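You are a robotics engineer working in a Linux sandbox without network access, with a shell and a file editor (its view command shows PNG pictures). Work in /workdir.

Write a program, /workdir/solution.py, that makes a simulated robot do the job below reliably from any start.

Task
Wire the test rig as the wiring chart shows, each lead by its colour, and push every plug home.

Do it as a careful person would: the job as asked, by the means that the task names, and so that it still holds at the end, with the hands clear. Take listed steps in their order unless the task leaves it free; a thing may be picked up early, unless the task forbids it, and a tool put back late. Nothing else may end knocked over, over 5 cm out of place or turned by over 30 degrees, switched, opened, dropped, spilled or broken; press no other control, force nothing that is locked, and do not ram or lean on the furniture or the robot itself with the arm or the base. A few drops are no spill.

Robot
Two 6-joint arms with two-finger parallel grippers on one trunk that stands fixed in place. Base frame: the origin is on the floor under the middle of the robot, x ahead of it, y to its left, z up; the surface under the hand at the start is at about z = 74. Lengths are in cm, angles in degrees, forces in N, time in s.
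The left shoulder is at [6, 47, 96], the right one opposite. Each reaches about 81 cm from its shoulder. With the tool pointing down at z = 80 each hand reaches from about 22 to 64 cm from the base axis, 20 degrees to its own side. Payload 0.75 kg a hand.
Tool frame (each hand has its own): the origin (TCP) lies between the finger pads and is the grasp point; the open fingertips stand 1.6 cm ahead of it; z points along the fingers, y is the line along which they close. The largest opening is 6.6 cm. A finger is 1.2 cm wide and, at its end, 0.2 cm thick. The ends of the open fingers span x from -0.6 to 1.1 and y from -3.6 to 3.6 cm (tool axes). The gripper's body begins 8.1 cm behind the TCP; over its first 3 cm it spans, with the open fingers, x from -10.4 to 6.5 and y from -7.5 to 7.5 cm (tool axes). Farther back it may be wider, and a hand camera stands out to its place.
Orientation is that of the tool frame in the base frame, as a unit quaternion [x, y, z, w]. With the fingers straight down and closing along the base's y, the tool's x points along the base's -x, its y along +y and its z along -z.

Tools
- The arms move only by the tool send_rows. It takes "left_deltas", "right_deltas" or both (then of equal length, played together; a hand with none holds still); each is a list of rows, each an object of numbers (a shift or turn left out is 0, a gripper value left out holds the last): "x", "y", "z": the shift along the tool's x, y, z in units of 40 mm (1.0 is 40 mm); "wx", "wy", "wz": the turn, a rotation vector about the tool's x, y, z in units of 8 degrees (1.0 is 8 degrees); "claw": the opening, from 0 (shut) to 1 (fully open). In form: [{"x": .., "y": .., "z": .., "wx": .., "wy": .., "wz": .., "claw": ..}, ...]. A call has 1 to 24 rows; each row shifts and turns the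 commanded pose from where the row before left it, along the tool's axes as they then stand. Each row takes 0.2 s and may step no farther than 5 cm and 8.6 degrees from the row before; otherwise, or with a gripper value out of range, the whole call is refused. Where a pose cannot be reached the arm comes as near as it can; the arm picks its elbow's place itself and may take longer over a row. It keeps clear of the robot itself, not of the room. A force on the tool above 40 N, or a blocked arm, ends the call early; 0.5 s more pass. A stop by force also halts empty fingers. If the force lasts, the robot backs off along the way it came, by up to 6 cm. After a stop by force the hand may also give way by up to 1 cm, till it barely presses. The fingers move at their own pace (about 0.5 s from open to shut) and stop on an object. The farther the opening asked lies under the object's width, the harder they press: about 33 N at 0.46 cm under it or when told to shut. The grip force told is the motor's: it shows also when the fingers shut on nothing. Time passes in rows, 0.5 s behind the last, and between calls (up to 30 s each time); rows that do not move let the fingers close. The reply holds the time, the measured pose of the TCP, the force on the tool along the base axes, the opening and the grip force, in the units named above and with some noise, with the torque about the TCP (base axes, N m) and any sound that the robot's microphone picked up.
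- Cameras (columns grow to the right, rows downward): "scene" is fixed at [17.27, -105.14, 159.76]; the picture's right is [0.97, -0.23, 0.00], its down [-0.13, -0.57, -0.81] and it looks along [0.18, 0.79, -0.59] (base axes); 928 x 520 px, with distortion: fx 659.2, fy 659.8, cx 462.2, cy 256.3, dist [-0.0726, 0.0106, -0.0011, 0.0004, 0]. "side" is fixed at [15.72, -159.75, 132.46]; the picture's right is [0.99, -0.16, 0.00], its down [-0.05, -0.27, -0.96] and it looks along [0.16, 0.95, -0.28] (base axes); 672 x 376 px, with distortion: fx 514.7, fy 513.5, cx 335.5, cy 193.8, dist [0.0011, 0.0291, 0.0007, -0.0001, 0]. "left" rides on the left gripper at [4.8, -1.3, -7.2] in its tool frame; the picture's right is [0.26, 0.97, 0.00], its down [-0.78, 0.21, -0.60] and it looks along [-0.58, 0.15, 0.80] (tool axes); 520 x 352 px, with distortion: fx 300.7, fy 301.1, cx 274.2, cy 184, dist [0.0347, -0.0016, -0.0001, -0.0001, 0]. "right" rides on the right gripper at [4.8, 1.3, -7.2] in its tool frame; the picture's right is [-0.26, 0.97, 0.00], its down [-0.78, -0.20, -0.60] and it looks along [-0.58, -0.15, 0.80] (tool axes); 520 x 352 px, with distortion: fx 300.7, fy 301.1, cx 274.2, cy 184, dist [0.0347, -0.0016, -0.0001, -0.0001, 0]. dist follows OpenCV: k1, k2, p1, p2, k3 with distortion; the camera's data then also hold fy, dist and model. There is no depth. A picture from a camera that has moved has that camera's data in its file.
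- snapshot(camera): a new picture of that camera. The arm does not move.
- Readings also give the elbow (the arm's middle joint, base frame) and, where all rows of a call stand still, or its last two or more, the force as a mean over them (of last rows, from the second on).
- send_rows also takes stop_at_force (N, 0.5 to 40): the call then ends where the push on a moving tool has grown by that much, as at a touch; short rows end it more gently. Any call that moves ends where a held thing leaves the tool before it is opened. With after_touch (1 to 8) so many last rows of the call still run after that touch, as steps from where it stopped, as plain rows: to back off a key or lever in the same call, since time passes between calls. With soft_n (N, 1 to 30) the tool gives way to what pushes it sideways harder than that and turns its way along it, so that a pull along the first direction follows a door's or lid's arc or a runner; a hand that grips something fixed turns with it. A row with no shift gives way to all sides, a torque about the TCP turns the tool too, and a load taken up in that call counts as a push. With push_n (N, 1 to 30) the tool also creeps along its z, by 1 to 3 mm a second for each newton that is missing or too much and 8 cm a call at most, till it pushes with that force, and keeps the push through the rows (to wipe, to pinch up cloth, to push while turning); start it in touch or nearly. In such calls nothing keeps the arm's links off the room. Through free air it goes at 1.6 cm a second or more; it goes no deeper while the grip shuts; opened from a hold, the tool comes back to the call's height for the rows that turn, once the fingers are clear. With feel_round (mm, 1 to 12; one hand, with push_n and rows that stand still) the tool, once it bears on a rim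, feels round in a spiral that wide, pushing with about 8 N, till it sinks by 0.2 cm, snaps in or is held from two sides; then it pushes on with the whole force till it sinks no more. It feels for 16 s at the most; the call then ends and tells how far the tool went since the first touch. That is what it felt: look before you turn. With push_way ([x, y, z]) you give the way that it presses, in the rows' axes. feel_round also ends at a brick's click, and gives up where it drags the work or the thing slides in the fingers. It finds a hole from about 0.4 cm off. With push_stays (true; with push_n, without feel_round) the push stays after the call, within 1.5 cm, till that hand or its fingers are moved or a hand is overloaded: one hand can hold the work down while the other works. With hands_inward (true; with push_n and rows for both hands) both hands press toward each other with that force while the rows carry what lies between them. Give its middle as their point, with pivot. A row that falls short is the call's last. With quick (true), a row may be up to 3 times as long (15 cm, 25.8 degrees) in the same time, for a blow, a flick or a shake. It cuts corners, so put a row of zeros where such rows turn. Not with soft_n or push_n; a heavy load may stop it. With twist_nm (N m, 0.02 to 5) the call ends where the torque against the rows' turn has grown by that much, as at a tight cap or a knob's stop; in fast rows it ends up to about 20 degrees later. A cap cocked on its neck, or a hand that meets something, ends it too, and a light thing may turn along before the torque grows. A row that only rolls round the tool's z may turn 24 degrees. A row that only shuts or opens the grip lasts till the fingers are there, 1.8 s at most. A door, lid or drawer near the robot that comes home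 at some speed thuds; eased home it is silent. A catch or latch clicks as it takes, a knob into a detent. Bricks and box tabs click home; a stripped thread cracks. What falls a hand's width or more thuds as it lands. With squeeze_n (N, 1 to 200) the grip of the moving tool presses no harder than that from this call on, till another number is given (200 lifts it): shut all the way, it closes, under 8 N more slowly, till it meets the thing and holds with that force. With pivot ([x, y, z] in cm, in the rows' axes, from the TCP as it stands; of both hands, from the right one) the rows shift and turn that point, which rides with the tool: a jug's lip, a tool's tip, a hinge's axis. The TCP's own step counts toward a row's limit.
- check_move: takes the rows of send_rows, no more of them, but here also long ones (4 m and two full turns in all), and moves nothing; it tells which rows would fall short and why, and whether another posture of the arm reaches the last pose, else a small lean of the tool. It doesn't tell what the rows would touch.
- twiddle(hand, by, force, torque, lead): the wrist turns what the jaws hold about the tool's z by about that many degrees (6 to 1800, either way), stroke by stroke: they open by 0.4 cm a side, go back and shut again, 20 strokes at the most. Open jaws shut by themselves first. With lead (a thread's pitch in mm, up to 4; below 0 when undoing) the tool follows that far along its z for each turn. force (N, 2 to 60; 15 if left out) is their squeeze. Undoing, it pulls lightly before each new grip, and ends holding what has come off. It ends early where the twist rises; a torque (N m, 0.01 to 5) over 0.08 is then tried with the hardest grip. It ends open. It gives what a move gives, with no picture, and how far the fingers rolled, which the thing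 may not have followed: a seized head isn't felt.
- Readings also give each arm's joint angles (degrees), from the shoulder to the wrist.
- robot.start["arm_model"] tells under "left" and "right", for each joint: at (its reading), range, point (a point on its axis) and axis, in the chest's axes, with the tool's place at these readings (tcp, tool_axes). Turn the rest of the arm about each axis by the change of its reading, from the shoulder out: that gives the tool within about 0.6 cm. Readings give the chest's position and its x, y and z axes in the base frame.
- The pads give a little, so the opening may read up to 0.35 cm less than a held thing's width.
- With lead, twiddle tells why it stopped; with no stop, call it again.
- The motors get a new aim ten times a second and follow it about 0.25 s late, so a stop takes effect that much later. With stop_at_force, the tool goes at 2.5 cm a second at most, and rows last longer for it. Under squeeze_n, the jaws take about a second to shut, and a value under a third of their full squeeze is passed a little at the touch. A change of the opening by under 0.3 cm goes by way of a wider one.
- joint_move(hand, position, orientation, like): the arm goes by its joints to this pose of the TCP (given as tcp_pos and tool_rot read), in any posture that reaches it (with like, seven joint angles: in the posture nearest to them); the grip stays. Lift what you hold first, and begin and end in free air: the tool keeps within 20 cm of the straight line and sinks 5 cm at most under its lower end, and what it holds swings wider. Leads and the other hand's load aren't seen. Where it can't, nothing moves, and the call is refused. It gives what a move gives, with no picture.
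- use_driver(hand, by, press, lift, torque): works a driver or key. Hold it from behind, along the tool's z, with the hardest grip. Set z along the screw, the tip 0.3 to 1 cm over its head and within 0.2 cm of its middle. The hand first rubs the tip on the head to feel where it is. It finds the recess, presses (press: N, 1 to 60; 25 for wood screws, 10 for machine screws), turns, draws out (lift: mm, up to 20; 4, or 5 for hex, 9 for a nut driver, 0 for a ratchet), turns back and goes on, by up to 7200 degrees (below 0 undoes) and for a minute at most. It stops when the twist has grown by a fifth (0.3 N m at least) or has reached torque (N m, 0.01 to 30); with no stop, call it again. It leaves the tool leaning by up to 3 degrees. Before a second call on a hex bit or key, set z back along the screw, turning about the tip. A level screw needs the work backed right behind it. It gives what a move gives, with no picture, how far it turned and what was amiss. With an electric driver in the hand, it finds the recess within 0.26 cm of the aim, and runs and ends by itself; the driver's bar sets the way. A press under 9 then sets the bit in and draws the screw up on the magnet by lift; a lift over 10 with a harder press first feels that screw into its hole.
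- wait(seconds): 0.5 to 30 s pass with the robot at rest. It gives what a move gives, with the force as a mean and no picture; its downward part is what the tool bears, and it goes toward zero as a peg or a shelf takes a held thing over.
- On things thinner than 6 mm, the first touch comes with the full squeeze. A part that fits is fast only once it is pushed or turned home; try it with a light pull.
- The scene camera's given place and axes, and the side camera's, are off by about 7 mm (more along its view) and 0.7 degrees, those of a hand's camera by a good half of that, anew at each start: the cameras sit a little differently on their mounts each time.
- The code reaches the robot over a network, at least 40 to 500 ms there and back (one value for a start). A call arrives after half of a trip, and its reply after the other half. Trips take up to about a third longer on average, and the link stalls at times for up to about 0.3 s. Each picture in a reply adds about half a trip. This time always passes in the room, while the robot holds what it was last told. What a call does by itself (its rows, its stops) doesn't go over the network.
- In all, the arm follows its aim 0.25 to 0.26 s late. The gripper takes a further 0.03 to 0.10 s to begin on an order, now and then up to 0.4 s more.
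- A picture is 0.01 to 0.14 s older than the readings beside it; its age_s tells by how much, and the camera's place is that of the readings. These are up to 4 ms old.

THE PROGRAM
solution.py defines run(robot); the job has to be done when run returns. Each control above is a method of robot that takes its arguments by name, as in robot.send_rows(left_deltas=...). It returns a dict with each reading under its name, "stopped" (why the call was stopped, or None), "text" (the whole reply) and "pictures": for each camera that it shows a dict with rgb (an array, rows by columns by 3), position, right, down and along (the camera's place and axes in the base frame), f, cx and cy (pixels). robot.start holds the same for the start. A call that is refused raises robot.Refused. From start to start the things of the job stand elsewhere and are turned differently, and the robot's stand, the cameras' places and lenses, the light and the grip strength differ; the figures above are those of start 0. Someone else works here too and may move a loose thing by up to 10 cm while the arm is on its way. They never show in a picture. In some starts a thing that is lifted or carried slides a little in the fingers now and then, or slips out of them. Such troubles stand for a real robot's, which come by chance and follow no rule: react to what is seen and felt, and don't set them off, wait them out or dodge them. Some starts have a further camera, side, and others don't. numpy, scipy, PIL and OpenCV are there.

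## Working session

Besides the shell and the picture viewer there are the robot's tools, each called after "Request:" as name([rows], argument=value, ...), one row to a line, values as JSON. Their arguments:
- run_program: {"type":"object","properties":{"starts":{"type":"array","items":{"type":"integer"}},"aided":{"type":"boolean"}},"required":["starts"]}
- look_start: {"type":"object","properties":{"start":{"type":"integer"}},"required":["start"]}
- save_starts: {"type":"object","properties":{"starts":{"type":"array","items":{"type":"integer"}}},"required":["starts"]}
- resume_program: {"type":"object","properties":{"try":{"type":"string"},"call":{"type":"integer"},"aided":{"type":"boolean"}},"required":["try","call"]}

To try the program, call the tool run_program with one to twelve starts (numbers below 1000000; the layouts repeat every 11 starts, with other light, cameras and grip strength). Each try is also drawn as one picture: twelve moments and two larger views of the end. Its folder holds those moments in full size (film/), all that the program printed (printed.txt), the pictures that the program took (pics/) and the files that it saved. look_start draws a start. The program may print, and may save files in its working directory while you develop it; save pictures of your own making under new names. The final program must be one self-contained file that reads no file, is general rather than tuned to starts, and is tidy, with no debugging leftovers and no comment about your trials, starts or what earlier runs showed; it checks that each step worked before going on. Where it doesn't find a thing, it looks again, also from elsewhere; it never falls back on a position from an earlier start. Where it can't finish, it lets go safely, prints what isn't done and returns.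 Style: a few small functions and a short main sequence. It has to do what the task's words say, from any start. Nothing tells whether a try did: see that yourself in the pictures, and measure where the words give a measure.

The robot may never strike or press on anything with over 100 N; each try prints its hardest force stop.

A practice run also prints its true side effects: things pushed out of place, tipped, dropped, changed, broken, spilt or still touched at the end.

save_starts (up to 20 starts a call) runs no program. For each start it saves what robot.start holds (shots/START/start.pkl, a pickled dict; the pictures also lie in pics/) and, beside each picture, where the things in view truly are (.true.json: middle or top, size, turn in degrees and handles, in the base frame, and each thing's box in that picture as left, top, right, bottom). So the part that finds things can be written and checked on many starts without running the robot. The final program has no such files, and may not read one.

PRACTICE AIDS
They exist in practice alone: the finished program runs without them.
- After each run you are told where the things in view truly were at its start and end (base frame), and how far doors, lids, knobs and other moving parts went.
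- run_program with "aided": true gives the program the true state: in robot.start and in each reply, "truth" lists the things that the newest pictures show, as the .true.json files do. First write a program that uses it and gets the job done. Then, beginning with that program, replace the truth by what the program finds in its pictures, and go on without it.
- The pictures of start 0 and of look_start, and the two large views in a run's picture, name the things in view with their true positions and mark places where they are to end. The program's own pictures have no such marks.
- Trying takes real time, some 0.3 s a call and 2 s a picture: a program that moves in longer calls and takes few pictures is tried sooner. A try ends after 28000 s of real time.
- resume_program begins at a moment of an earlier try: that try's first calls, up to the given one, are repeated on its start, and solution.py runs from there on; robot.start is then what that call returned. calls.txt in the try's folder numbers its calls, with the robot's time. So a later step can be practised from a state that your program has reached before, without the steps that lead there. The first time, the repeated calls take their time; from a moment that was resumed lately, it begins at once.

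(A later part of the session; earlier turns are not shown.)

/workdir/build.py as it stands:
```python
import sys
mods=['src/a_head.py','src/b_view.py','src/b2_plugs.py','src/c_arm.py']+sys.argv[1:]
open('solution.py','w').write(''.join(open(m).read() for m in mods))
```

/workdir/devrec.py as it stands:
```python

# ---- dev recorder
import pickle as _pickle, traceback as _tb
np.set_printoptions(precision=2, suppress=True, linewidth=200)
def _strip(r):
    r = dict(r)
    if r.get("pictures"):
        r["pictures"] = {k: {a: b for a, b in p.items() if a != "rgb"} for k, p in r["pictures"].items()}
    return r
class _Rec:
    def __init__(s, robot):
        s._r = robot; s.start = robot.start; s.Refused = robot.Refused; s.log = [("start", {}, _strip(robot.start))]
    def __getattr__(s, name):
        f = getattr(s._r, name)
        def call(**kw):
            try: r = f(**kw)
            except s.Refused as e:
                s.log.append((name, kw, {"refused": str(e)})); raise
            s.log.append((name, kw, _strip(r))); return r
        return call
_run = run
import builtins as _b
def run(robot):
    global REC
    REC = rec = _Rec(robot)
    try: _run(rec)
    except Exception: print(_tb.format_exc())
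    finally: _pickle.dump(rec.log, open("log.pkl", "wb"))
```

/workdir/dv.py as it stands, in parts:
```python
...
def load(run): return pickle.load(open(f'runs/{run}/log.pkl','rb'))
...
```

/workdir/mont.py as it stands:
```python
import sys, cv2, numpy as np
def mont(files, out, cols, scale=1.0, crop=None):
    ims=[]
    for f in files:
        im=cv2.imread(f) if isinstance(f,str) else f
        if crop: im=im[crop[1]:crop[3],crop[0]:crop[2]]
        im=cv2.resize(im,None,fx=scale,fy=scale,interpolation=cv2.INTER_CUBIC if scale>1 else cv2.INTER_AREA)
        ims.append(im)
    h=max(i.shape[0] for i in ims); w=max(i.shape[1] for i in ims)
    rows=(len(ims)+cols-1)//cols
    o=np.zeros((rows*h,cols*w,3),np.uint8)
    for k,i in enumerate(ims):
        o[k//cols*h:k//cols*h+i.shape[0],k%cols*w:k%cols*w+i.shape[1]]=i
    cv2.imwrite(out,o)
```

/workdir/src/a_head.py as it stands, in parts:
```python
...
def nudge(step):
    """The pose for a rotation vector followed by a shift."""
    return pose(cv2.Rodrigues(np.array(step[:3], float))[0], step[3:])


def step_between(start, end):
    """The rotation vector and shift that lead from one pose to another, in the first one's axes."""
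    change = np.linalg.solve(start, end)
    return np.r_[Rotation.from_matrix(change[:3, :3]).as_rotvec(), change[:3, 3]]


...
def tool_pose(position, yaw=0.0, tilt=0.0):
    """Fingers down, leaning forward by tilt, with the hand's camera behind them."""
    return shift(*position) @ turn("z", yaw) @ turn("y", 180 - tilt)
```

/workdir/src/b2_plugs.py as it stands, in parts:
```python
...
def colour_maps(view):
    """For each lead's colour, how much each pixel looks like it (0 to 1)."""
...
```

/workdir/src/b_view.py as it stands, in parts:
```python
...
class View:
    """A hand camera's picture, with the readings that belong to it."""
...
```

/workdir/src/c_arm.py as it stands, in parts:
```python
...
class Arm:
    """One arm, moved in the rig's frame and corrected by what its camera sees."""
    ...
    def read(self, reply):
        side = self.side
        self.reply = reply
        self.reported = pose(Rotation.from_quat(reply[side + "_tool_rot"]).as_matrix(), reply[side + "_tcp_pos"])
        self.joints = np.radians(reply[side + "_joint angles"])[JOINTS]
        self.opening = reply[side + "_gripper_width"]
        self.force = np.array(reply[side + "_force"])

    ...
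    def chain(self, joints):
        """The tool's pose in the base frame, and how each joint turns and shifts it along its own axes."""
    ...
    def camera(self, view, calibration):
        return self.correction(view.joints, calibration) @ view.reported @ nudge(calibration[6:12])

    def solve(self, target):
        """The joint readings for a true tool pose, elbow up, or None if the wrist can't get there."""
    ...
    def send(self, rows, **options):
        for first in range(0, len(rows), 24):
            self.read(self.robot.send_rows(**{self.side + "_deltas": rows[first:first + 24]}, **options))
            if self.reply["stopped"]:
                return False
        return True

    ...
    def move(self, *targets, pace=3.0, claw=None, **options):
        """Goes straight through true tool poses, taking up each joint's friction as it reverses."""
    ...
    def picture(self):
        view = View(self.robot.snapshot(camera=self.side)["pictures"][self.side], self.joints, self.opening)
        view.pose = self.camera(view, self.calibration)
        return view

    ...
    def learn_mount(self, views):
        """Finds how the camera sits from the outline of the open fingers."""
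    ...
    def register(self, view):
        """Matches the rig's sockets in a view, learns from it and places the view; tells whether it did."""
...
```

View /workdir/v/a.png

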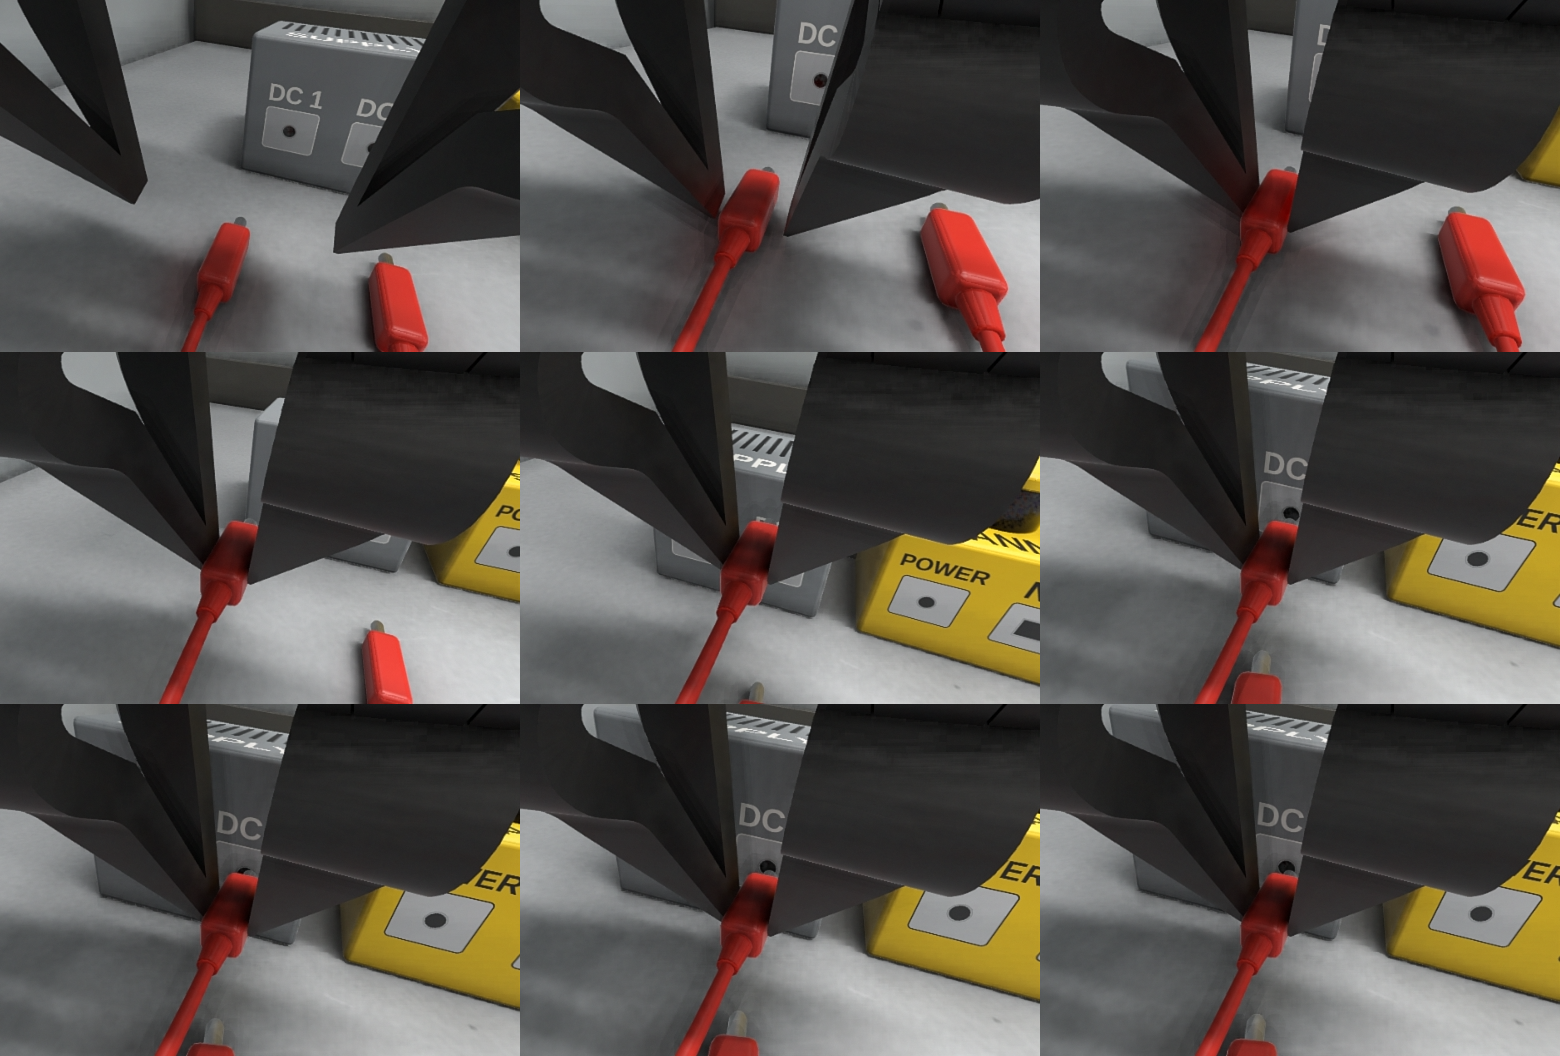

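```bash
cd /workdir && cat > rl.py <<'EOF'
import pickle, cv2, numpy as np, glob, os
from mont import mont
np.set_printoptions(precision=2, suppress=True, linewidth=200)
def rload(run,pics=True):
    log=pickle.load(open(f'runs/{run}/log.pkl','rb')); files={}
    for f in sorted(glob.glob(f'runs/{run}/pics/*.png'),key=lambda f:int(os.path.basename(f).split('_')[0])): files.setdefault(f.split('_')[-1][:-4],[]).append(f)
    for i,(name,kw,r) in enumerate(log):
        for k,p in (r.get('pictures') or {}).items():
            p['file']=files[k].pop(0)
            if pics: p['rgb']=cv2.imread(p['file'])[...,::-1].copy()
    return log
class Fake: pass
def src(*extra): return ''.join(open(f).read() for f in ['src/a_head.py','src/b_view.py','src/b2_plugs.py','src/c_arm.py',*extra])
EOF
cat > t_cmd.py <<'EOF'
import sys
from rl import *
exec(src())
log=rload(sys.argv[1]); side=sys.argv[2]; rb=Fake(); rb.start=log[0][2]; A=Arm(rb,side)
cmd=A.reported.copy(); qc=A.joints.copy(); lastq=A.joints; lastc=qc.copy()
def ik(T,q):
    q=q.copy()
    for _ in range(8):
        t,J=A.chain(q); q+=np.linalg.solve(J,step_between(t,T))
    return q
for i,(name,kw,r) in enumerate(log):
    if name!='send_rows' or side+'_deltas' not in kw: continue
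    for row in kw[side+'_deltas']:
        g=lambda k:row.get(k,0)
        cmd=cmd@nudge(np.r_[np.radians([g('wx'),g('wy'),g('wz')])*8,np.array([g('x'),g('y'),g('z')])*4]); qc=ik(cmd,qc)
    A.read(r); q=ik(A.reported,A.joints)
    print(i,len(kw[side+'_deltas']),'dcmd',np.degrees(qc-lastc),'dq',np.degrees(q-lastq),'lag',np.degrees(qc-q),'f',A.force,r[side+'_torque']); lastq,lastc=q,qc.copy()
EOF
python t_cmd.py 005_start0 left
```

```text
2 5 dcmd [  3.63  -2.    33.42 -20.28 -46.19   8.46] dq [  3.27  -2.51  32.52 -19.46 -45.36   7.81] lag [ 0.36  0.51  0.9  -0.82 -0.83  0.65] f [ 0.9 -0.3  3.6] [0.04, 0.06, 0.06]
4 3 dcmd [ -8.86  -2.3   15.35 -41.7  -20.4   33.38] dq [ -8.36  -1.2   15.57 -40.71 -20.87  32.86] lag [-0.14 -0.59  0.67 -1.82 -0.36  1.17] f [ 4.2 -3.7 -4.1] [0.16, -0.01, 0.08]
6 5 dcmd [ -8.78 -10.87   2.3   37.65  16.46 -26.91] dq [ -8.75 -10.88   2.76  35.74  15.33 -25.25] lag [-0.16 -0.58  0.21  0.1   0.77 -0.49] f [ 6.5 -2.8 -3.5] [-0.13, -0.17, -0.1]
8 3 dcmd [-11.75   5.05   8.56 -48.99 -17.79  38.22] dq [-11.82   4.03   8.29 -48.06 -17.26  37.46] lag [-0.1   0.44  0.49 -0.83  0.24  0.27] f [ 1.1 -0.8  1.5] [0.18, -0.01, 0.17]
10 4 dcmd [-10.63  14.1  -16.39  64.61  -0.99 -78.92] dq [-10.55  13.85 -15.37  66.61  -0.78 -81.64] lag [-0.18  0.68 -0.53 -2.84  0.04  2.99] f [-5.6  1.   2.2] [-0.04, -0.22, 0.0]
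11 2 dcmd [-0.52 -1.44 -0.09 -7.54 -3.37  7.72] dq [-0.49  0.07 -0.36 -6.29 -3.    7.41] lag [-0.21 -0.83 -0.26 -4.09 -0.33  3.29] f [ 1.8  0.1 -4.1] [0.06, 0.2, 0.04]
12 2 dcmd [-0.06 -0.3   1.03  1.38  0.94 -2.18] dq [ 0.03 -0.16  0.33 -0.35  0.61 -0.5 ] lag [-0.3  -0.96  0.43 -2.35 -0.01  1.61] f [ 6.  -0.8 -5. ] [-0.04, -0.08, -0.02]
13 2 dcmd [-0.06 -0.11 -0.84  0.99 -0.96 -1.02] dq [-0.11 -0.12 -0.33  1.05 -0.48 -1.19] lag [-0.26 -0.95 -0.09 -2.42 -0.49  1.78] f [ 2.3  0.2 -4.8] [0.05, 0.17, 0.0]
14 2 dcmd [ 0.26 -0.    1.01 -0.84  0.81  0.84] dq [ 0.21 -0.14  0.77 -2.18 -0.13  2.29] lag [-0.2  -0.81  0.16 -1.08  0.44  0.33] f [ 4.7  0.2 -4.9] [-0.05, -0.1, -0.01]
15 2 dcmd [-0.41  1.38 -1.29  2.84  0.33 -2.73] dq [-0.22  0.16 -0.48  3.48  0.24 -3.76] lag [-0.39  0.41 -0.65 -1.73  0.54  1.36] f [-5.8 -0.3  1.1] [0.0, -0.15, -0.07]
17 1 dcmd [-0. -0.  0.  0. -0. -0.] dq [-0.1   0.09 -0.35  1.22  0.46 -1.16] lag [-0.29  0.32 -0.3  -2.94  0.08  2.52] f [-2.7 -0.8  0.7] [0.01, 0.0, -0.05]
18 2 dcmd [ -0.08   3.84   0.92 -10.84  -4.88  10.3 ] dq [-0.07  3.75  0.25 -8.39 -4.75  7.96] lag [-0.3   0.41  0.37 -5.39 -0.05  4.86] f [ 1.2 -0.5  2.7] [0.07, 0.21, 0.08]
19 1 dcmd [-0.01  1.43  0.   -3.75 -0.8   3.78] dq [-0.07  1.56  0.05 -3.63 -1.06  3.58] lag [-0.23  0.28  0.33 -5.51  0.21  5.06] f [ 0.9 -0.2  2.2] [0.05, 0.22, 0.06]
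20 2 dcmd [ 0.31 -1.4   0.02  2.29  0.85 -2.09] dq [ 0.04 -0.07  0.04  2.21  0.44 -2.28] lag [ 0.04 -1.05  0.31 -5.44  0.62  5.24] f [ 4.9 -0.7 -6.5] [-0.02, -0.17, -0.05]
21 2 dcmd [ 0.02 -0.07 -0.79 -3.01 -0.87  3.06] dq [ 0.24 -0.1  -0.31 -4.51  0.04  4.97] lag [-0.17 -1.02 -0.18 -3.94 -0.29  3.33] f [-0.3  1.5 -4. ] [0.08, 0.11, 0.0]
23 1 dcmd [ 0. -0.  0.  0. -0. -0.] dq [ 0.01 -0.02 -0.09 -0.31 -0.15  0.56] lag [-0.18 -1.   -0.08 -3.63 -0.14  2.77] f [0.8 1.3 0. ] [0.08, 0.1, -0.05]
25 3 dcmd [ -0.57  -8.69   1.26  18.24   8.84 -18.97] dq [ -0.33  -8.55   0.93  16.48   8.11 -17.8 ] lag [-0.43 -1.14  0.25 -1.87  0.58  1.6 ] f [ 4.8 -0.5 -4.3] [-0.04, -0.21, -0.05]
27 4 dcmd [  6.7    5.   -10.08  -0.52   3.91   6.04] dq [ 6.22  3.61 -9.4  -0.72  4.31  6.1 ] lag [ 0.06  0.25 -0.43 -1.67  0.18  1.54] f [-6.3  1.3  0.7] [-0.08, -0.2, -0.01]
29 5 dcmd [-0.44  6.73 -3.52  2.11 -4.02 -2.  ] dq [-0.12  6.61 -3.56  1.93 -3.33 -1.65] lag [-0.26  0.37 -0.39 -1.48 -0.5   1.19] f [-6.2  1.4  2.1] [0.07, 0.21, -0.01]
30 2 dcmd [-0.21  0.11  1.1  -1.83 -0.38  1.42] dq [-0.23  0.16  0.29 -1.7  -0.69  1.59] lag [-0.25  0.32  0.42 -1.61 -0.2   1.02] f [ 1.2 -0.2  2.9] [0.02, 0.26, 0.05]
31 2 dcmd [ 0.28 -1.33  0.09  1.33  0.98 -1.43] dq [ 0.1  -0.06  0.32  0.1   0.23 -0.23] lag [-0.07 -0.96  0.2  -0.38  0.55 -0.18] f [ 6.   0.1 -4.7] [-0.04, -0.25, -0.07]
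33 2 dcmd [-0.41  1.55 -1.71  0.87  0.47 -1.01] dq [-0.09  0.2  -1.05  1.07  0.93 -1.11] lag [-0.39  0.39 -0.47 -0.58  0.1  -0.08] f [-6.5  0.8  2.2] [-0.03, -0.19, -0.04]
34 2 dcmd [-0.1   0.15  0.83 -0.75 -1.12  0.03] dq [-0.27  0.14  0.03  1.48 -0.51 -2.29] lag [-0.22  0.4   0.34 -2.82 -0.51  2.24] f [ 0.6 -0.1  2.9] [0.13, 0.22, -0.01]
36 1 dcmd [-0.09  0.34 -0.72  0.34  0.37 -0.42] dq [-0.01  0.36 -0.07 -0.11  0.08  0.08] lag [-0.29  0.38 -0.32 -2.37 -0.22  1.74] f [-7.3  1.4  2.9] [0.01, -0.14, -0.04]
38 1 dcmd [-0.09  0.34 -0.73  0.32  0.38 -0.4 ] dq [-0.11  0.33 -0.55  0.97  0.39 -1.12] lag [-0.27  0.39 -0.5  -3.02 -0.23  2.46] f [-8.9  0.8  3.3] [-0.03, -0.25, -0.03]
40 1 dcmd [-0.09  0.34 -0.73  0.31  0.38 -0.39] dq [ 0.08  0.34 -0.43 -0.05  0.57  0.11] lag [-0.44  0.38 -0.8  -2.67 -0.43  1.97] f [-15.    2.3   5.5] [-0.04, -0.18, -0.01]
42 1 dcmd [-0.09  0.34 -0.74  0.29  0.39 -0.37] dq [ 0.01  0.49 -0.52  0.53  0.6  -0.48] lag [-0.53  0.23 -1.02 -2.91 -0.64  2.08] f [-16.1   0.7   4.6] [-0.01, -0.03, -0.02]
44 1 dcmd [-0.08  0.34 -0.74  0.28  0.39 -0.35] dq [ 0.04  0.32 -0.47  0.01  0.64  0.02] lag [-0.65  0.25 -1.28 -2.64 -0.88  1.7 ] f [-21.2   1.9   6.4] [-0.06, -0.17, 0.02]
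46 1 dcmd [-0.08  0.34 -0.74  0.26  0.4  -0.34] dq [ 0.04  0.4  -0.5   0.07  0.59 -0.16] lag [-0.78  0.19 -1.52 -2.45 -1.07  1.52] f [-25.2   2.4   6.4] [0.01, -0.09, 0.0]
49 1 dcmd [ 0.  0. -0.  0. -0. -0.] dq [-0.55  0.03 -1.14 -0.77 -0.74  0.38] lag [-0.23  0.16 -0.38 -1.68 -0.34  1.14] f [-5.   1.   2.3] [0.03, 0.22, 0.06]
51 3 dcmd [  0.71 -10.36   2.99   1.06   6.02   0.89] dq [ 0.34 -8.93  2.01  0.67  5.68  0.95] lag [ 0.14 -1.27  0.59 -1.28  0.    1.08] f [ 7.5 -1.3 -2.9] [-0.01, -0.07, -0.07]
```

```bash
cd /workdir && cat > t_q.py <<'EOF'
import sys
from rl import *
exec(src())
log=rload(sys.argv[1]); side=sys.argv[2]; rb=Fake(); rb.start=log[0][2]; A=Arm(rb,side)
for i,(name,kw,r) in enumerate(log):
    if name=='send_rows' and side+'_deltas' in kw:
        A.read(r); e=step_between(A.chain(A.joints)[0],A.reported)
        print(i,np.degrees(A.joints),'fk-read',np.degrees(e[:3]),e[3:],r[side+'_tool_rot'],r[side+'_tcp_pos'])
    if name=='snapshot' and side in r['pictures']:
        v=View(r['pictures'][side],A.joints,A.opening); e=step_between(A.reported@A.mount,v.reported); print('     cam',np.degrees(e[:3]),e[3:], v.picture['age_s'])
print(log[23][2]['text']); print({k:v for k,v in log[24][2].items() if k!='pictures'})
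EOF
python t_q.py 005_start0 left | tail -75
```

```text
2 [ 46.5  14.9 113.3 -19.4  37.3  50.8] fk-read [-0.04  0.05  0.04] [0.01 0.03 0.01] [0.083, 0.982, -0.015, 0.171] [38.17, 19.0, 86.11]
     cam [-0.17 -0.15  0.21] [ 0.04 -0.1   0.06] 0.047
4 [ 38.1  13.6 128.9 -59.8  16.4  83.3] fk-read [-0.11  0.01  0.02] [0.02 0.03 0.05] [0.082, 0.957, -0.027, 0.275] [40.92, 25.86, 82.99]
     cam [-0.03 -0.44  0.29] [0.06 0.01 0.  ] 0.04
6 [ 29.3   2.8 131.6 -24.2  31.9  58.1] fk-read [ 0.03 -0.06 -0.04] [ 0.02 -0.02  0.02] [-0.084, 0.981, 0.014, 0.176] [37.98, 34.01, 85.93]
     cam [0.25 0.   0.12] [ 0.05  0.   -0.05] 0.052
8 [ 17.6   6.8 139.9 -72.2  14.6  95.6] fk-read [-0.01  0.04 -0.02] [0.03 0.04 0.03] [-0.084, 0.958, 0.022, 0.272] [41.06, 40.94, 82.98]
     cam [-0.07 -0.03  0.11] [ 0.04 -0.02  0.01] 0.029
10 [  7.   20.7 124.5  -5.8  13.8  14.1] fk-read [-0.    0.02 -0.07] [0.04 0.02 0.01] [-0.016, 0.983, -0.013, 0.183] [46.22, 42.58, 78.68]
11 [  6.5  20.8 124.2 -12.6  10.7  22.1] fk-read [0.07 0.07 0.01] [ 0.02 -0.02 -0.02] [-0.032, 0.976, -0.011, 0.213] [47.54, 43.08, 79.22]
12 [  6.4  20.6 124.5 -12.2  11.3  20.7] fk-read [-0.03  0.1  -0.03] [ 0.07 -0.05  0.  ] [-0.025, 0.978, -0.007, 0.207] [47.16, 43.17, 79.11]
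13 [  6.4  20.5 124.2 -11.4  10.8  19.9] fk-read [-0.02  0.09  0.02] [ 0.04  0.01 -0.01] [-0.024, 0.976, -0.01, 0.214] [47.57, 43.1, 79.4]
14 [  6.6  20.4 124.9 -13.5  10.8  22.1] fk-read [ 0.01 -0.01  0.02] [ 0.03 -0.01 -0.02] [-0.024, 0.977, -0.007, 0.211] [47.11, 43.13, 79.2]
15 [  6.3  20.5 124.5  -9.6  11.   17.9] fk-read [-0.05 -0.02  0.06] [ 0.   -0.04 -0.  ] [-0.022, 0.977, -0.011, 0.21] [47.3, 43.06, 79.24]
     cam [ 0.1  -0.03 -0.03] [ 0.   -0.01  0.03] 0.024
17 [  6.3  20.6 124.1  -8.7  11.5  17.1] fk-read [-0.03 -0.01  0.02] [ 0.02  0.02 -0.  ] [-0.023, 0.978, -0.012, 0.208] [47.38, 43.07, 79.26]
18 [  6.2  24.3 124.4 -17.7   6.7  25.7] fk-read [0.05 0.07 0.07] [ 0.03 -0.03  0.01] [-0.02, 0.976, -0.01, 0.216] [47.6, 43.18, 77.14]
19 [  6.2  25.9 124.4 -21.8   5.7  29.7] fk-read [ 0.08  0.05 -0.04] [ 0.04  0.01 -0.  ] [-0.02, 0.977, -0.009, 0.212] [47.4, 43.26, 76.15]
20 [  6.2  25.8 124.5 -19.    6.1  26.9] fk-read [0.03 0.03 0.06] [ 0.01 -0.    0.01] [-0.019, 0.978, -0.009, 0.208] [47.23, 43.23, 76.11]
21 [  6.4  25.7 124.2 -23.8   6.1  32.1] fk-read [0.05 0.08 0.03] [ 0.03 -0.03  0.01] [-0.022, 0.977, -0.007, 0.213] [47.54, 43.18, 76.33]
     cam [-0.03 -0.01  0.04] [ 0.   -0.    0.03] 0.034
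23 [  6.4  25.7 124.1 -23.3   5.9  31.9] fk-read [-0.05  0.08  0.08] [ 0.03 -0.01  0.  ] [-0.024, 0.976, -0.008, 0.215] [47.66, 43.15, 76.4]
     cam [-0.   -0.03 -0.02] [ 0.   -0.01  0.  ] 0.022
25 [  6.1  17.1 125.   -7.1  14.1  14.4] fk-read [0.02 0.09 0.08] [ 0.05 -0.01  0.03] [-0.015, 0.978, -0.01, 0.207] [46.85, 43.24, 80.96]
     cam [ 0.3   0.11 -0.15] [ 0.01 -0.02 -0.01] 0.045
27 [ 12.3  20.7 115.7  -7.5  18.3  20.1] fk-read [-0.09  0.07 -0.  ] [0.   0.   0.03] [-0.011, 0.975, -0.028, 0.219] [50.6, 38.14, 82.2]
     cam [ 0.04 -0.03 -0.04] [ 0.01 -0.    0.01] 0.036
29 [ 12.1  27.4 112.   -5.3  15.1  18.2] fk-read [-0.08 -0.01  0.09] [ 0.04 -0.04 -0.01] [-0.011, 0.975, -0.036, 0.219] [52.27, 37.55, 79.11]
30 [ 12.   27.5 112.3  -7.6  14.4  20.5] fk-read [-0.    0.09  0.11] [0.06 0.02 0.03] [-0.013, 0.974, -0.033, 0.222] [52.31, 37.86, 78.95]
31 [ 12.   27.5 112.6  -6.9  14.7  19.6] fk-read [-0.07 -0.07  0.11] [ 0.01 -0.02 -0.01] [-0.011, 0.975, -0.032, 0.218] [52.02, 37.84, 78.81]
     cam [ 0.18  0.01 -0.05] [-0.    0.01 -0.01] 0.052
33 [ 12.   27.7 111.6  -6.2  15.5  18.7] fk-read [-0.05  0.03 -0.12] [ 0.02  0.02 -0.01] [-0.011, 0.976, -0.033, 0.217] [52.4, 37.77, 79.01]
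34 [ 11.7  27.8 111.6  -4.9  15.1  16.8] fk-read [0.03 0.01 0.13] [ 0.04 -0.02  0.02] [-0.005, 0.975, -0.035, 0.219] [52.5, 37.82, 78.95]
     cam [ 0.06  0.06 -0.  ] [ 0.01 -0.   -0.  ] 0.053
36 [ 11.7  28.2 111.6  -4.7  15.1  16.5] fk-read [-0.05 -0.04  0.03] [-0.03  0.01 -0.01] [-0.005, 0.976, -0.034, 0.216] [52.42, 37.86, 78.67]
     cam [ 0.03 -0.04 -0.01] [ 0.01 -0.01  0.02] 0.044
38 [ 11.6  28.5 111.   -4.3  15.5  16. ] fk-read [0.07 0.08 0.09] [ 0.05 -0.02  0.01] [-0.004, 0.976, -0.035, 0.214] [52.58, 37.84, 78.6]
     cam [-0.03  0.05  0.05] [-0.02  0.    0.  ] 0.032
40 [ 11.7  28.9 110.6  -4.1  16.1  15.9] fk-read [ 0.03 -0.05  0.1 ] [-0.03  0.   -0.03] [-0.004, 0.977, -0.034, 0.21] [52.59, 37.79, 78.44]
     cam [ 0.04  0.06 -0.01] [ 0.   -0.    0.01] 0.043
42 [ 11.7  29.3 110.   -3.6  16.9  15.3] fk-read [ 0.06 -0.08 -0.03] [0.03 0.   0.04] [-0.004, 0.978, -0.034, 0.205] [52.61, 37.74, 78.2]
     cam [0.09 0.01 0.13] [ 0.02  0.01 -0.  ] 0.031
44 [ 11.7  29.6 109.6  -3.4  17.3  15.1] fk-read [-0.03  0.09 -0.03] [ 0.06 -0.    0.05] [-0.004, 0.979, -0.033, 0.201] [52.64, 37.71, 78.07]
     cam [-0.01 -0.07  0.03] [ 0.01 -0.01 -0.  ] 0.042
46 [ 11.7  30.1 109.1  -3.1  17.9  14.8] fk-read [-0.06 -0.04  0.07] [-0.01 -0.03 -0.02] [-0.003, 0.98, -0.032, 0.197] [52.68, 37.67, 77.9]
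     cam [ 0.1  -0.05 -0.01] [0.01 0.01 0.  ] 0.03
49 [ 11.2  30.1 108.   -4.3  17.1  15.6] fk-read [0.03 0.04 0.04] [ 0.   -0.03 -0.01] [-0.005, 0.976, -0.032, 0.213] [53.8, 37.98, 78.54]
     cam [-0.04  0.01  0.02] [ 0.   -0.01  0.01] 0.029
51 [ 11.6  21.1 110.   -3.7  22.8  16.6] fk-read [ 0.03  0.11 -0.02] [0.04 0.02 0.04] [-0.017, 0.974, -0.037, 0.223] [52.89, 37.92, 84.16]
     cam [0.07 0.09 0.01] [ 0.05 -0.07 -0.08] 0.029
time_s: 24.6
left_tcp_pos: [47.66, 43.15, 76.4]
left_tool_rot: [-0.024, 0.976, -0.008, 0.215]
left_force: [0.8, 1.3, 0.0]
left_mean force: [0.74, 0.69, -1.57]
left_torque: [0.08, 0.1, -0.05]
left_gripper_width: 1.21
left_grip_force: 32.6
left_joint angles: [6.4, 25.7, 0.0, 124.1, -23.3, 5.9, 31.9]
left_elbow: [24.3, 44.92, 120.59]
right_tcp_pos: [29.86, -33.9, 97.94]
right_tool_rot: [0.0, 1.0, 0.008, 0.002]
right_force: [1.8, 1.8, 0.5]
right_mean force: [2.03, 1.62, 0.1]
right_torque: [-0.07, 0.0, -0.04]
right_gripper_width: 6.61
right_grip_force: 0.1
right_joint angles: [28.2, -14.4, 0.0, 121.1, 0.8, 72.8, 28.0]
right_elbow: [4.68, -48.03, 126.58]
left joints allow a turn about the tool's z of: [210.0, -150.0]
chest position: [0.02, 0.0, 95.99]
chest axes: [[1.0, 0.0, 0.0], [0.0, 1.0, 0.0], [0.0, 0.0, 1.0]]
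{'stopped': None, 'text': 'taken', 'taken': ''}
```

```bash
cd /workdir && cat > xc.py <<'EOF'

KIND=dict(red='dc',orange='dc',yellow='jack',green='net',blue='net',purple='usb',white='usb')
def rep(A,tag,target=None):
    T=A.tool
    e='' if target is None else step_between(target,T)
    if target is not None: e=(np.degrees(e[:3]), T[:3,3]-target[:3,3])
    print(len(REC.log)-1,tag,'t',A.reply['time_s'],'p',T[:3,3],'err',*e,'f',A.force,'w',A.opening,A.reply['stopped'] or '', extra(A.reply))
def extra(r):
    return ' | '.join(l for l in r['text'].split('\n') if not l.startswith(('time_s','left','right','chest')))
def calibrate(A,ys):
    views=[]
    for k,y in enumerate(ys):
        A.move(tool_pose((-16+3*(k%2),y,12-3*(k%2)),(-10,10)[k//2%2],(15,25)[k%2]),pace=4.5); views.append(A.picture())
    print('mount',A.learn_mount(views),[A.register(v) for v in views])
    for v in views: v.pose=A.camera(v,A.calibration); v.maps=colour_maps(v)
    return views
EOF
cat > x2.py <<'EOF'
def run(robot):
    L,R=Arm(robot,'left'),Arm(robot,'right')
    A=R
    A.move(tool_pose((-8,-22,8),0,22),pace=4.5)
    def raw(d,n=1):
        A.send([dict(zip('xyz',map(float,A.reported[:3,:3].T@d/4/n)))]*n)
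    def waits():
        for s in (.5,1,3): A.read(robot.wait(seconds=s))
    waits()
    for d in ([1,0,0],[.2,0,0],[.2,0,0],[-.2,0,0],[-.2,0,0],[-.2,0,0],[-.2,0,0],[-.2,0,0],[-.2,0,0],[0,0,-1],[0,0,-.2],[0,0,.4],[0,0,.4],[0,0,.4],[0,0,.4],[0,0,.4],[0,1,0],[0,-.2,0],[0,-.2,0],[0,-.2,0],[3,0,0],[-3,0,0]):
        raw(np.array(d,float)); waits()
    raw(np.array([3.,0,0]),10); waits(); raw(np.array([-3.,0,0]),10); waits()
EOF
python build.py xc.py x2.py devrec.py
cat > t_cmd.py <<'EOF'
import sys
from rl import *
exec(src())
log=rload(sys.argv[1],False); side=sys.argv[2]; rb=Fake(); rb.start=log[0][2]; rb.start['pictures'][side]['rgb']=np.zeros((9,9,3)); A=Arm(rb,side)
cmd=A.reported.copy(); qc=A.joints.copy(); lastq=A.joints; lastc=qc.copy()
def ik(T,q):
    q=q.copy()
    for _ in range(8):
        t,J=A.chain(q); q+=np.linalg.solve(J,step_between(t,T))
    return q
for i,(name,kw,r) in enumerate(log):
    if name=='wait' and (kw['seconds']==3 or len(sys.argv)>3):
        A.read(r); q=ik(A.reported,A.joints); print('    wait',kw['seconds'],' '*52,'lag',np.degrees(qc-q),'xyz',A.reported[:3,3]-cmd[:3,3],A.force)
    if name!='send_rows' or side+'_deltas' not in kw: continue
    for row in kw[side+'_deltas']:
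        g=lambda k:row.get(k,0)
        cmd=cmd@nudge(np.r_[np.radians([g('wx'),g('wy'),g('wz')])*8,np.array([g('x'),g('y'),g('z')])*4]); qc=ik(cmd,qc)
    A.read(r); q=ik(A.reported,A.joints)
    print('%3d %2d'%(i,len(kw[side+'_deltas'])),'dcmd %-50s'%np.degrees(qc-lastc),'lag',np.degrees(qc-q),'xyz',A.reported[:3,3]-cmd[:3,3],A.force); lastq,lastc=q,qc.copy()
print(np.degrees(A.joints))
EOF
```

```text
(no output)
```

Request:
run_program(starts=[0])

```text
start 0: the program ran to its end; ended at 186 s after 100 calls; force stops 0; side effects: none; picture: runs/006_start0/film.png
truly, at the start (base frame, cm): red lead middle [36.0, 39.3, 74.3]; red plug middle [48.0, 42.7, 74.6], turned -89.0 degrees; red plug middle [48.2, 36.5, 74.6], turned -89.0 degrees; orange lead middle [35.6, 17.8, 74.7]; orange plug middle [47.8, 17.9, 74.6], turned -101.0 degrees; orange plug middle [46.6, 11.8, 74.6], turned -101.0 degrees; blue lead middle [26.2, 18.0, 74.2]; blue plug middle [36.3, 25.8, 74.7], turned -67.0 degrees; blue plug middle [38.7, 20.1, 74.7], turned -67.0 degrees; white lead middle [34.0, -6.0, 74.3]; white plug middle [46.5, -5.1, 74.6], turned -100.0 degrees; white plug middle [45.4, -11.2, 74.6], turned -100.0 degrees; purple lead middle [39.1, 7.8, 74.3]; purple plug middle [51.6, 6.4, 74.6], turned -111.0 degrees; purple plug middle [49.4, 0.6, 74.6], turned -111.0 degrees; green lead middle [36.4, -37.9, 74.3]
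truly, at the end (base frame, cm): red lead middle [36.0, 39.3, 74.3]; red plug middle [48.0, 42.7, 74.6], turned -89.0 degrees; red plug middle [48.2, 36.5, 74.6], turned -89.0 degrees; orange lead middle [35.6, 17.8, 74.7]; orange plug middle [47.8, 17.9, 74.6], turned -101.0 degrees; orange plug middle [46.6, 11.8, 74.6], turned -101.0 degrees; blue lead middle [26.2, 18.0, 74.2]; blue plug middle [36.3, 25.8, 74.7], turned -67.0 degrees; blue plug middle [38.7, 20.1, 74.7], turned -67.0 degrees; white lead middle [34.0, -6.0, 74.3]; white plug middle [46.5, -5.1, 74.6], turned -100.0 degrees; white plug middle [45.4, -11.2, 74.6], turned -100.0 degrees; purple lead middle [39.1, 7.8, 74.3]; purple plug middle [51.6, 6.4, 74.6], turned -111.0 degrees; purple plug middle [49.4, 0.6, 74.6], turned -111.0 degrees; green lead middle [36.4, -37.9, 74.3]
```

```bash
cd /workdir && python t_cmd.py 006_start0 right
```

```text
  1  7 dcmd [-11.27   9.85  22.65 -24.28 -46.98   6.77]        lag [-0.08  0.5   0.73 -0.95 -0.62  0.61] xyz [0.14 0.37 0.69] [0.6 1.5 3.2]
    wait 3                                                      lag [-0.12  0.33  0.56 -0.63 -0.47  0.62] xyz [0.09 0.31 0.5 ] [-0.5 -0.7  3.5]
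  5  1 dcmd [-0.86  1.1  -2.06  0.77  0.6  -1.65]              lag [-0.25  0.56 -0.51 -0.2   0.1  -0.03] xyz [-0.29  0.11  0.22] [-6.6 -5.5  1.6]
    wait 3                                                      lag [-0.23  0.29  0.05 -0.34 -0.17  0.05] xyz [-0.13  0.22  0.24] [-4.9 -3.8  1. ]
  9  1 dcmd [-0.17  0.22 -0.42  0.15  0.13 -0.33]              lag [-0.4   0.47 -0.35 -0.21  0.01 -0.03] xyz [-0.32  0.24  0.22] [-6.5 -5.2  1.5]
    wait 3                                                      lag [-0.25  0.4  -0.15 -0.31 -0.08  0.11] xyz [-0.19  0.19  0.25] [-2.9 -2.7  1.6]
 13  1 dcmd [-0.17  0.23 -0.42  0.15  0.13 -0.32]              lag [-0.33  0.49 -0.45 -0.19  0.11 -0.  ] xyz [-0.31  0.18  0.19] [-5.9 -5.2  0.2]
    wait 3                                                      lag [-0.26  0.44 -0.16 -0.42 -0.01  0.17] xyz [-0.2   0.23  0.27] [-4.5 -3.7  1.1]
 17  1 dcmd [ 0.17 -0.23  0.42 -0.15 -0.13  0.32]              lag [-0.08  0.2   0.28 -0.58 -0.15  0.51] xyz [0.01 0.23 0.27] [-1.5 -1.2  0.6]
    wait 3                                                      lag [-0.11  0.09  0.27 -0.41 -0.14  0.34] xyz [0.   0.21 0.18] [-0.6  0.1  1. ]
 21  1 dcmd [ 0.17 -0.22  0.42 -0.15 -0.13  0.33]              lag [ 0.09 -0.15  0.75 -0.73 -0.38  0.72] xyz [0.19 0.2  0.18] [2.4 2.3 1.3]
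    wait 3                                                      lag [ 0.1  -0.04  0.32 -0.6  -0.09  0.55] xyz [0.08 0.1  0.08] [ 3.2  1.6 -0.3]
 25  1 dcmd [ 0.17 -0.22  0.42 -0.15 -0.13  0.33]              lag [ 0.18 -0.39  0.79 -0.62 -0.44  0.61] xyz [ 0.22  0.08 -0.01] [ 4.7  2.5 -0.2]
    wait 3                                                      lag [ 0.14 -0.31  0.54 -0.53 -0.3   0.45] xyz [ 0.13  0.05 -0.05] [2.9 2.4 0.2]
 29  1 dcmd [ 0.17 -0.22  0.42 -0.15 -0.13  0.33]              lag [ 0.08 -0.59  0.69 -0.66 -0.41  0.5 ] xyz [ 0.08  0.09 -0.23] [ 6.2  4.1 -1.2]
    wait 3                                                      lag [ 0.06 -0.48  0.43 -0.6  -0.27  0.5 ] xyz [ 0.    0.05 -0.25] [ 3.6  3.1 -1.2]
 33  1 dcmd [ 0.17 -0.22  0.41 -0.16 -0.12  0.33]              lag [ 0.1  -0.69  0.63 -0.66 -0.39  0.6 ] xyz [ 0.04  0.04 -0.35] [ 5.2  5.4 -0.8]
    wait 3                                                      lag [ 0.07 -0.55  0.37 -0.61 -0.27  0.63] xyz [-0.04  0.   -0.35] [ 3.1  3.2 -2. ]
 37  1 dcmd [ 0.17 -0.22  0.41 -0.16 -0.12  0.33]              lag [ 0.04 -0.76  0.65 -0.64 -0.34  0.63] xyz [ 0.02  0.09 -0.4 ] [ 5.6  4.6 -2.4]
    wait 3                                                      lag [ 0.01 -0.69  0.51 -0.64 -0.47  0.5 ] xyz [-0.07  0.03 -0.41] [ 4.6  3.9 -0.9]
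 41  1 dcmd [-0.01  1.22  0.18 -0.78 -1.27  0.97]              lag [ 0.    0.56  0.45 -0.75 -0.32  0.6 ] xyz [0.16 0.28 0.63] [2.  0.8 2.5]
    wait 3                                                      lag [-0.02  0.43  0.27 -0.63 -0.19  0.43] xyz [0.07 0.22 0.44] [0.9 0.9 2.6]
 45  1 dcmd [-0.    0.24  0.04 -0.16 -0.26  0.2 ]              lag [-0.02  0.54  0.33 -0.74 -0.35  0.55] xyz [0.08 0.23 0.55] [ 0.4 -1.   3. ]
    wait 3                                                      lag [-0.05  0.44  0.3  -0.75 -0.38  0.64] xyz [0.03 0.21 0.45] [-0.8 -1.8  2.7]
 49  1 dcmd [ 0.   -0.48 -0.08  0.33  0.51 -0.4 ]              lag [-0.09 -0.08  0.15 -0.25  0.13  0.05] xyz [-0.01  0.18 -0.01] [-0.4  0.  -0.5]
    wait 3                                                      lag [-0.13 -0.11  0.16 -0.12  0.04 -0.08] xyz [-0.03  0.17 -0.03] [0.1 0.5 0.5]
 53  1 dcmd [ 0.   -0.48 -0.09  0.32  0.51 -0.39]              lag [-0.08 -0.54  0.05 -0.35  0.13  0.18] xyz [-0.16  0.05 -0.46] [ 1.6  1.  -3.5]
    wait 3                                                      lag [-0.07 -0.52  0.16 -0.4  -0.01  0.16] xyz [-0.13  0.06 -0.4 ] [ 0.8  1.  -0.8]
 57  1 dcmd [ 0.   -0.48 -0.09  0.31  0.52 -0.38]              lag [-0.07 -0.94  0.05 -0.33  0.    0.03] xyz [-0.25 -0.05 -0.81] [ 1.4  1.5 -4.2]
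    wait 3                                                      lag [-0.07 -0.8   0.09 -0.34  0.    0.06] xyz [-0.2  -0.01 -0.67] [ 1.7  1.4 -3.2]
 61  1 dcmd [ 0.   -0.48 -0.09  0.3   0.52 -0.38]              lag [-0.15 -1.31  0.04 -0.16 -0.07 -0.11] xyz [-0.35 -0.1  -1.12] [ 2.   1.9 -5.6]
    wait 3                                                      lag [-0.11 -1.11  0.11 -0.35 -0.06  0.11] xyz [-0.28 -0.04 -0.92] [ 2.8  2.  -4.3]
 65  1 dcmd [ 0.   -0.47 -0.09  0.29  0.52 -0.37]              lag [-0.08 -1.21 -0.01 -0.25  0.18  0.12] xyz [-0.28 -0.07 -1.05] [ 3.2  2.6 -4.7]
    wait 3                                                      lag [-0.09 -1.05  0.03 -0.27  0.13  0.04] xyz [-0.25 -0.03 -0.9 ] [ 3.5  2.7 -3.8]
 69  1 dcmd [ 0.97  0.99 -1.84  0.14  1.09  0.58]              lag [ 0.06 -0.09 -0.44 -0.23  0.06  0.57] xyz [-0.22 -0.2  -0.31] [-3.9 -3.3 -0.6]
    wait 3                                                      lag [ 0.11 -0.04 -0.22 -0.37  0.05  0.53] xyz [-0.11 -0.12 -0.17] [-3.2 -2.2 -0.8]
 73  1 dcmd [-0.19 -0.2   0.37 -0.03 -0.22 -0.11]              lag [-0.16 -0.23  0.09 -0.2  -0.09  0.18] xyz [-0.13  0.11 -0.17] [ 1.6  1.1 -0.1]
    wait 3                                                      lag [-0.15 -0.22  0.07 -0.2  -0.08  0.18] xyz [-0.13  0.1  -0.17] [ 0.6  0.  -0.4]
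 77  1 dcmd [-0.19 -0.2   0.37 -0.03 -0.22 -0.11]              lag [-0.3  -0.39  0.4  -0.34 -0.15  0.28] xyz [-0.12  0.31 -0.17] [2.6 2.5 0. ]
    wait 3                                                      lag [-0.27 -0.42  0.45 -0.4  -0.34  0.27] xyz [-0.13  0.26 -0.18] [ 0.7  1.3 -0.9]
 81  1 dcmd [-0.19 -0.2   0.37 -0.03 -0.22 -0.12]              lag [-0.24 -0.55  0.64 -0.44 -0.39  0.35] xyz [-0.06  0.29 -0.2 ] [ 5.3  5.7 -1.2]
    wait 3                                                      lag [-0.27 -0.49  0.42 -0.24 -0.36  0.03] xyz [-0.13  0.21 -0.25] [ 3.5  3.3 -1.8]
 85  1 dcmd [-2.48  3.46 -6.47  2.15  2.01 -4.7 ]              lag [-0.07  0.56 -0.75 -0.21  0.18 -0.01] xyz [-0.29 -0.08  0.11] [-6.  -5.6  0.6]
    wait 3                                                      lag [-0.12  0.34 -0.23 -0.15 -0.02 -0.04] xyz [-0.14  0.06  0.17] [-4.3 -3.9  2. ]
 89  1 dcmd [ 2.48 -3.48  6.47 -2.13 -1.99  4.68]              lag [-0.17 -1.38  0.88 -0.53 -0.36  0.41] xyz [-0.07  0.22 -0.8 ] [ 6.2  6.7 -3.7]
    wait 3                                                      lag [-0.15 -1.13  0.48 -0.48 -0.2   0.46] xyz [-0.17  0.12 -0.77] [ 5.7  4.9 -2.4]
 93 10 dcmd [-2.49  3.42 -6.46  2.16  2.03 -4.72]              lag [-0.22  0.43 -0.44 -0.37  0.1   0.22] xyz [-0.29  0.14  0.14] [-6.9 -4.8  1.8]
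    wait 3                                                      lag [-0.21  0.27 -0.08 -0.42 -0.09  0.2 ] xyz [-0.18  0.2   0.17] [-4.5 -3.6  1.4]
 97 10 dcmd [ 2.49 -3.47  6.45 -2.13 -1.99  4.68]              lag [ 0.1  -1.22  0.54 -0.5  -0.12  0.48] xyz [-0.02 -0.02 -0.82] [ 6.4  6.4 -3.2]
    wait 3                                                      lag [ 0.1  -1.12  0.49 -0.53 -0.18  0.51] xyz [-0.04 -0.03 -0.76] [ 5.1  5.1 -2.9]
[ 41.6  31.   97.  -23.   39.1  57.8]
```

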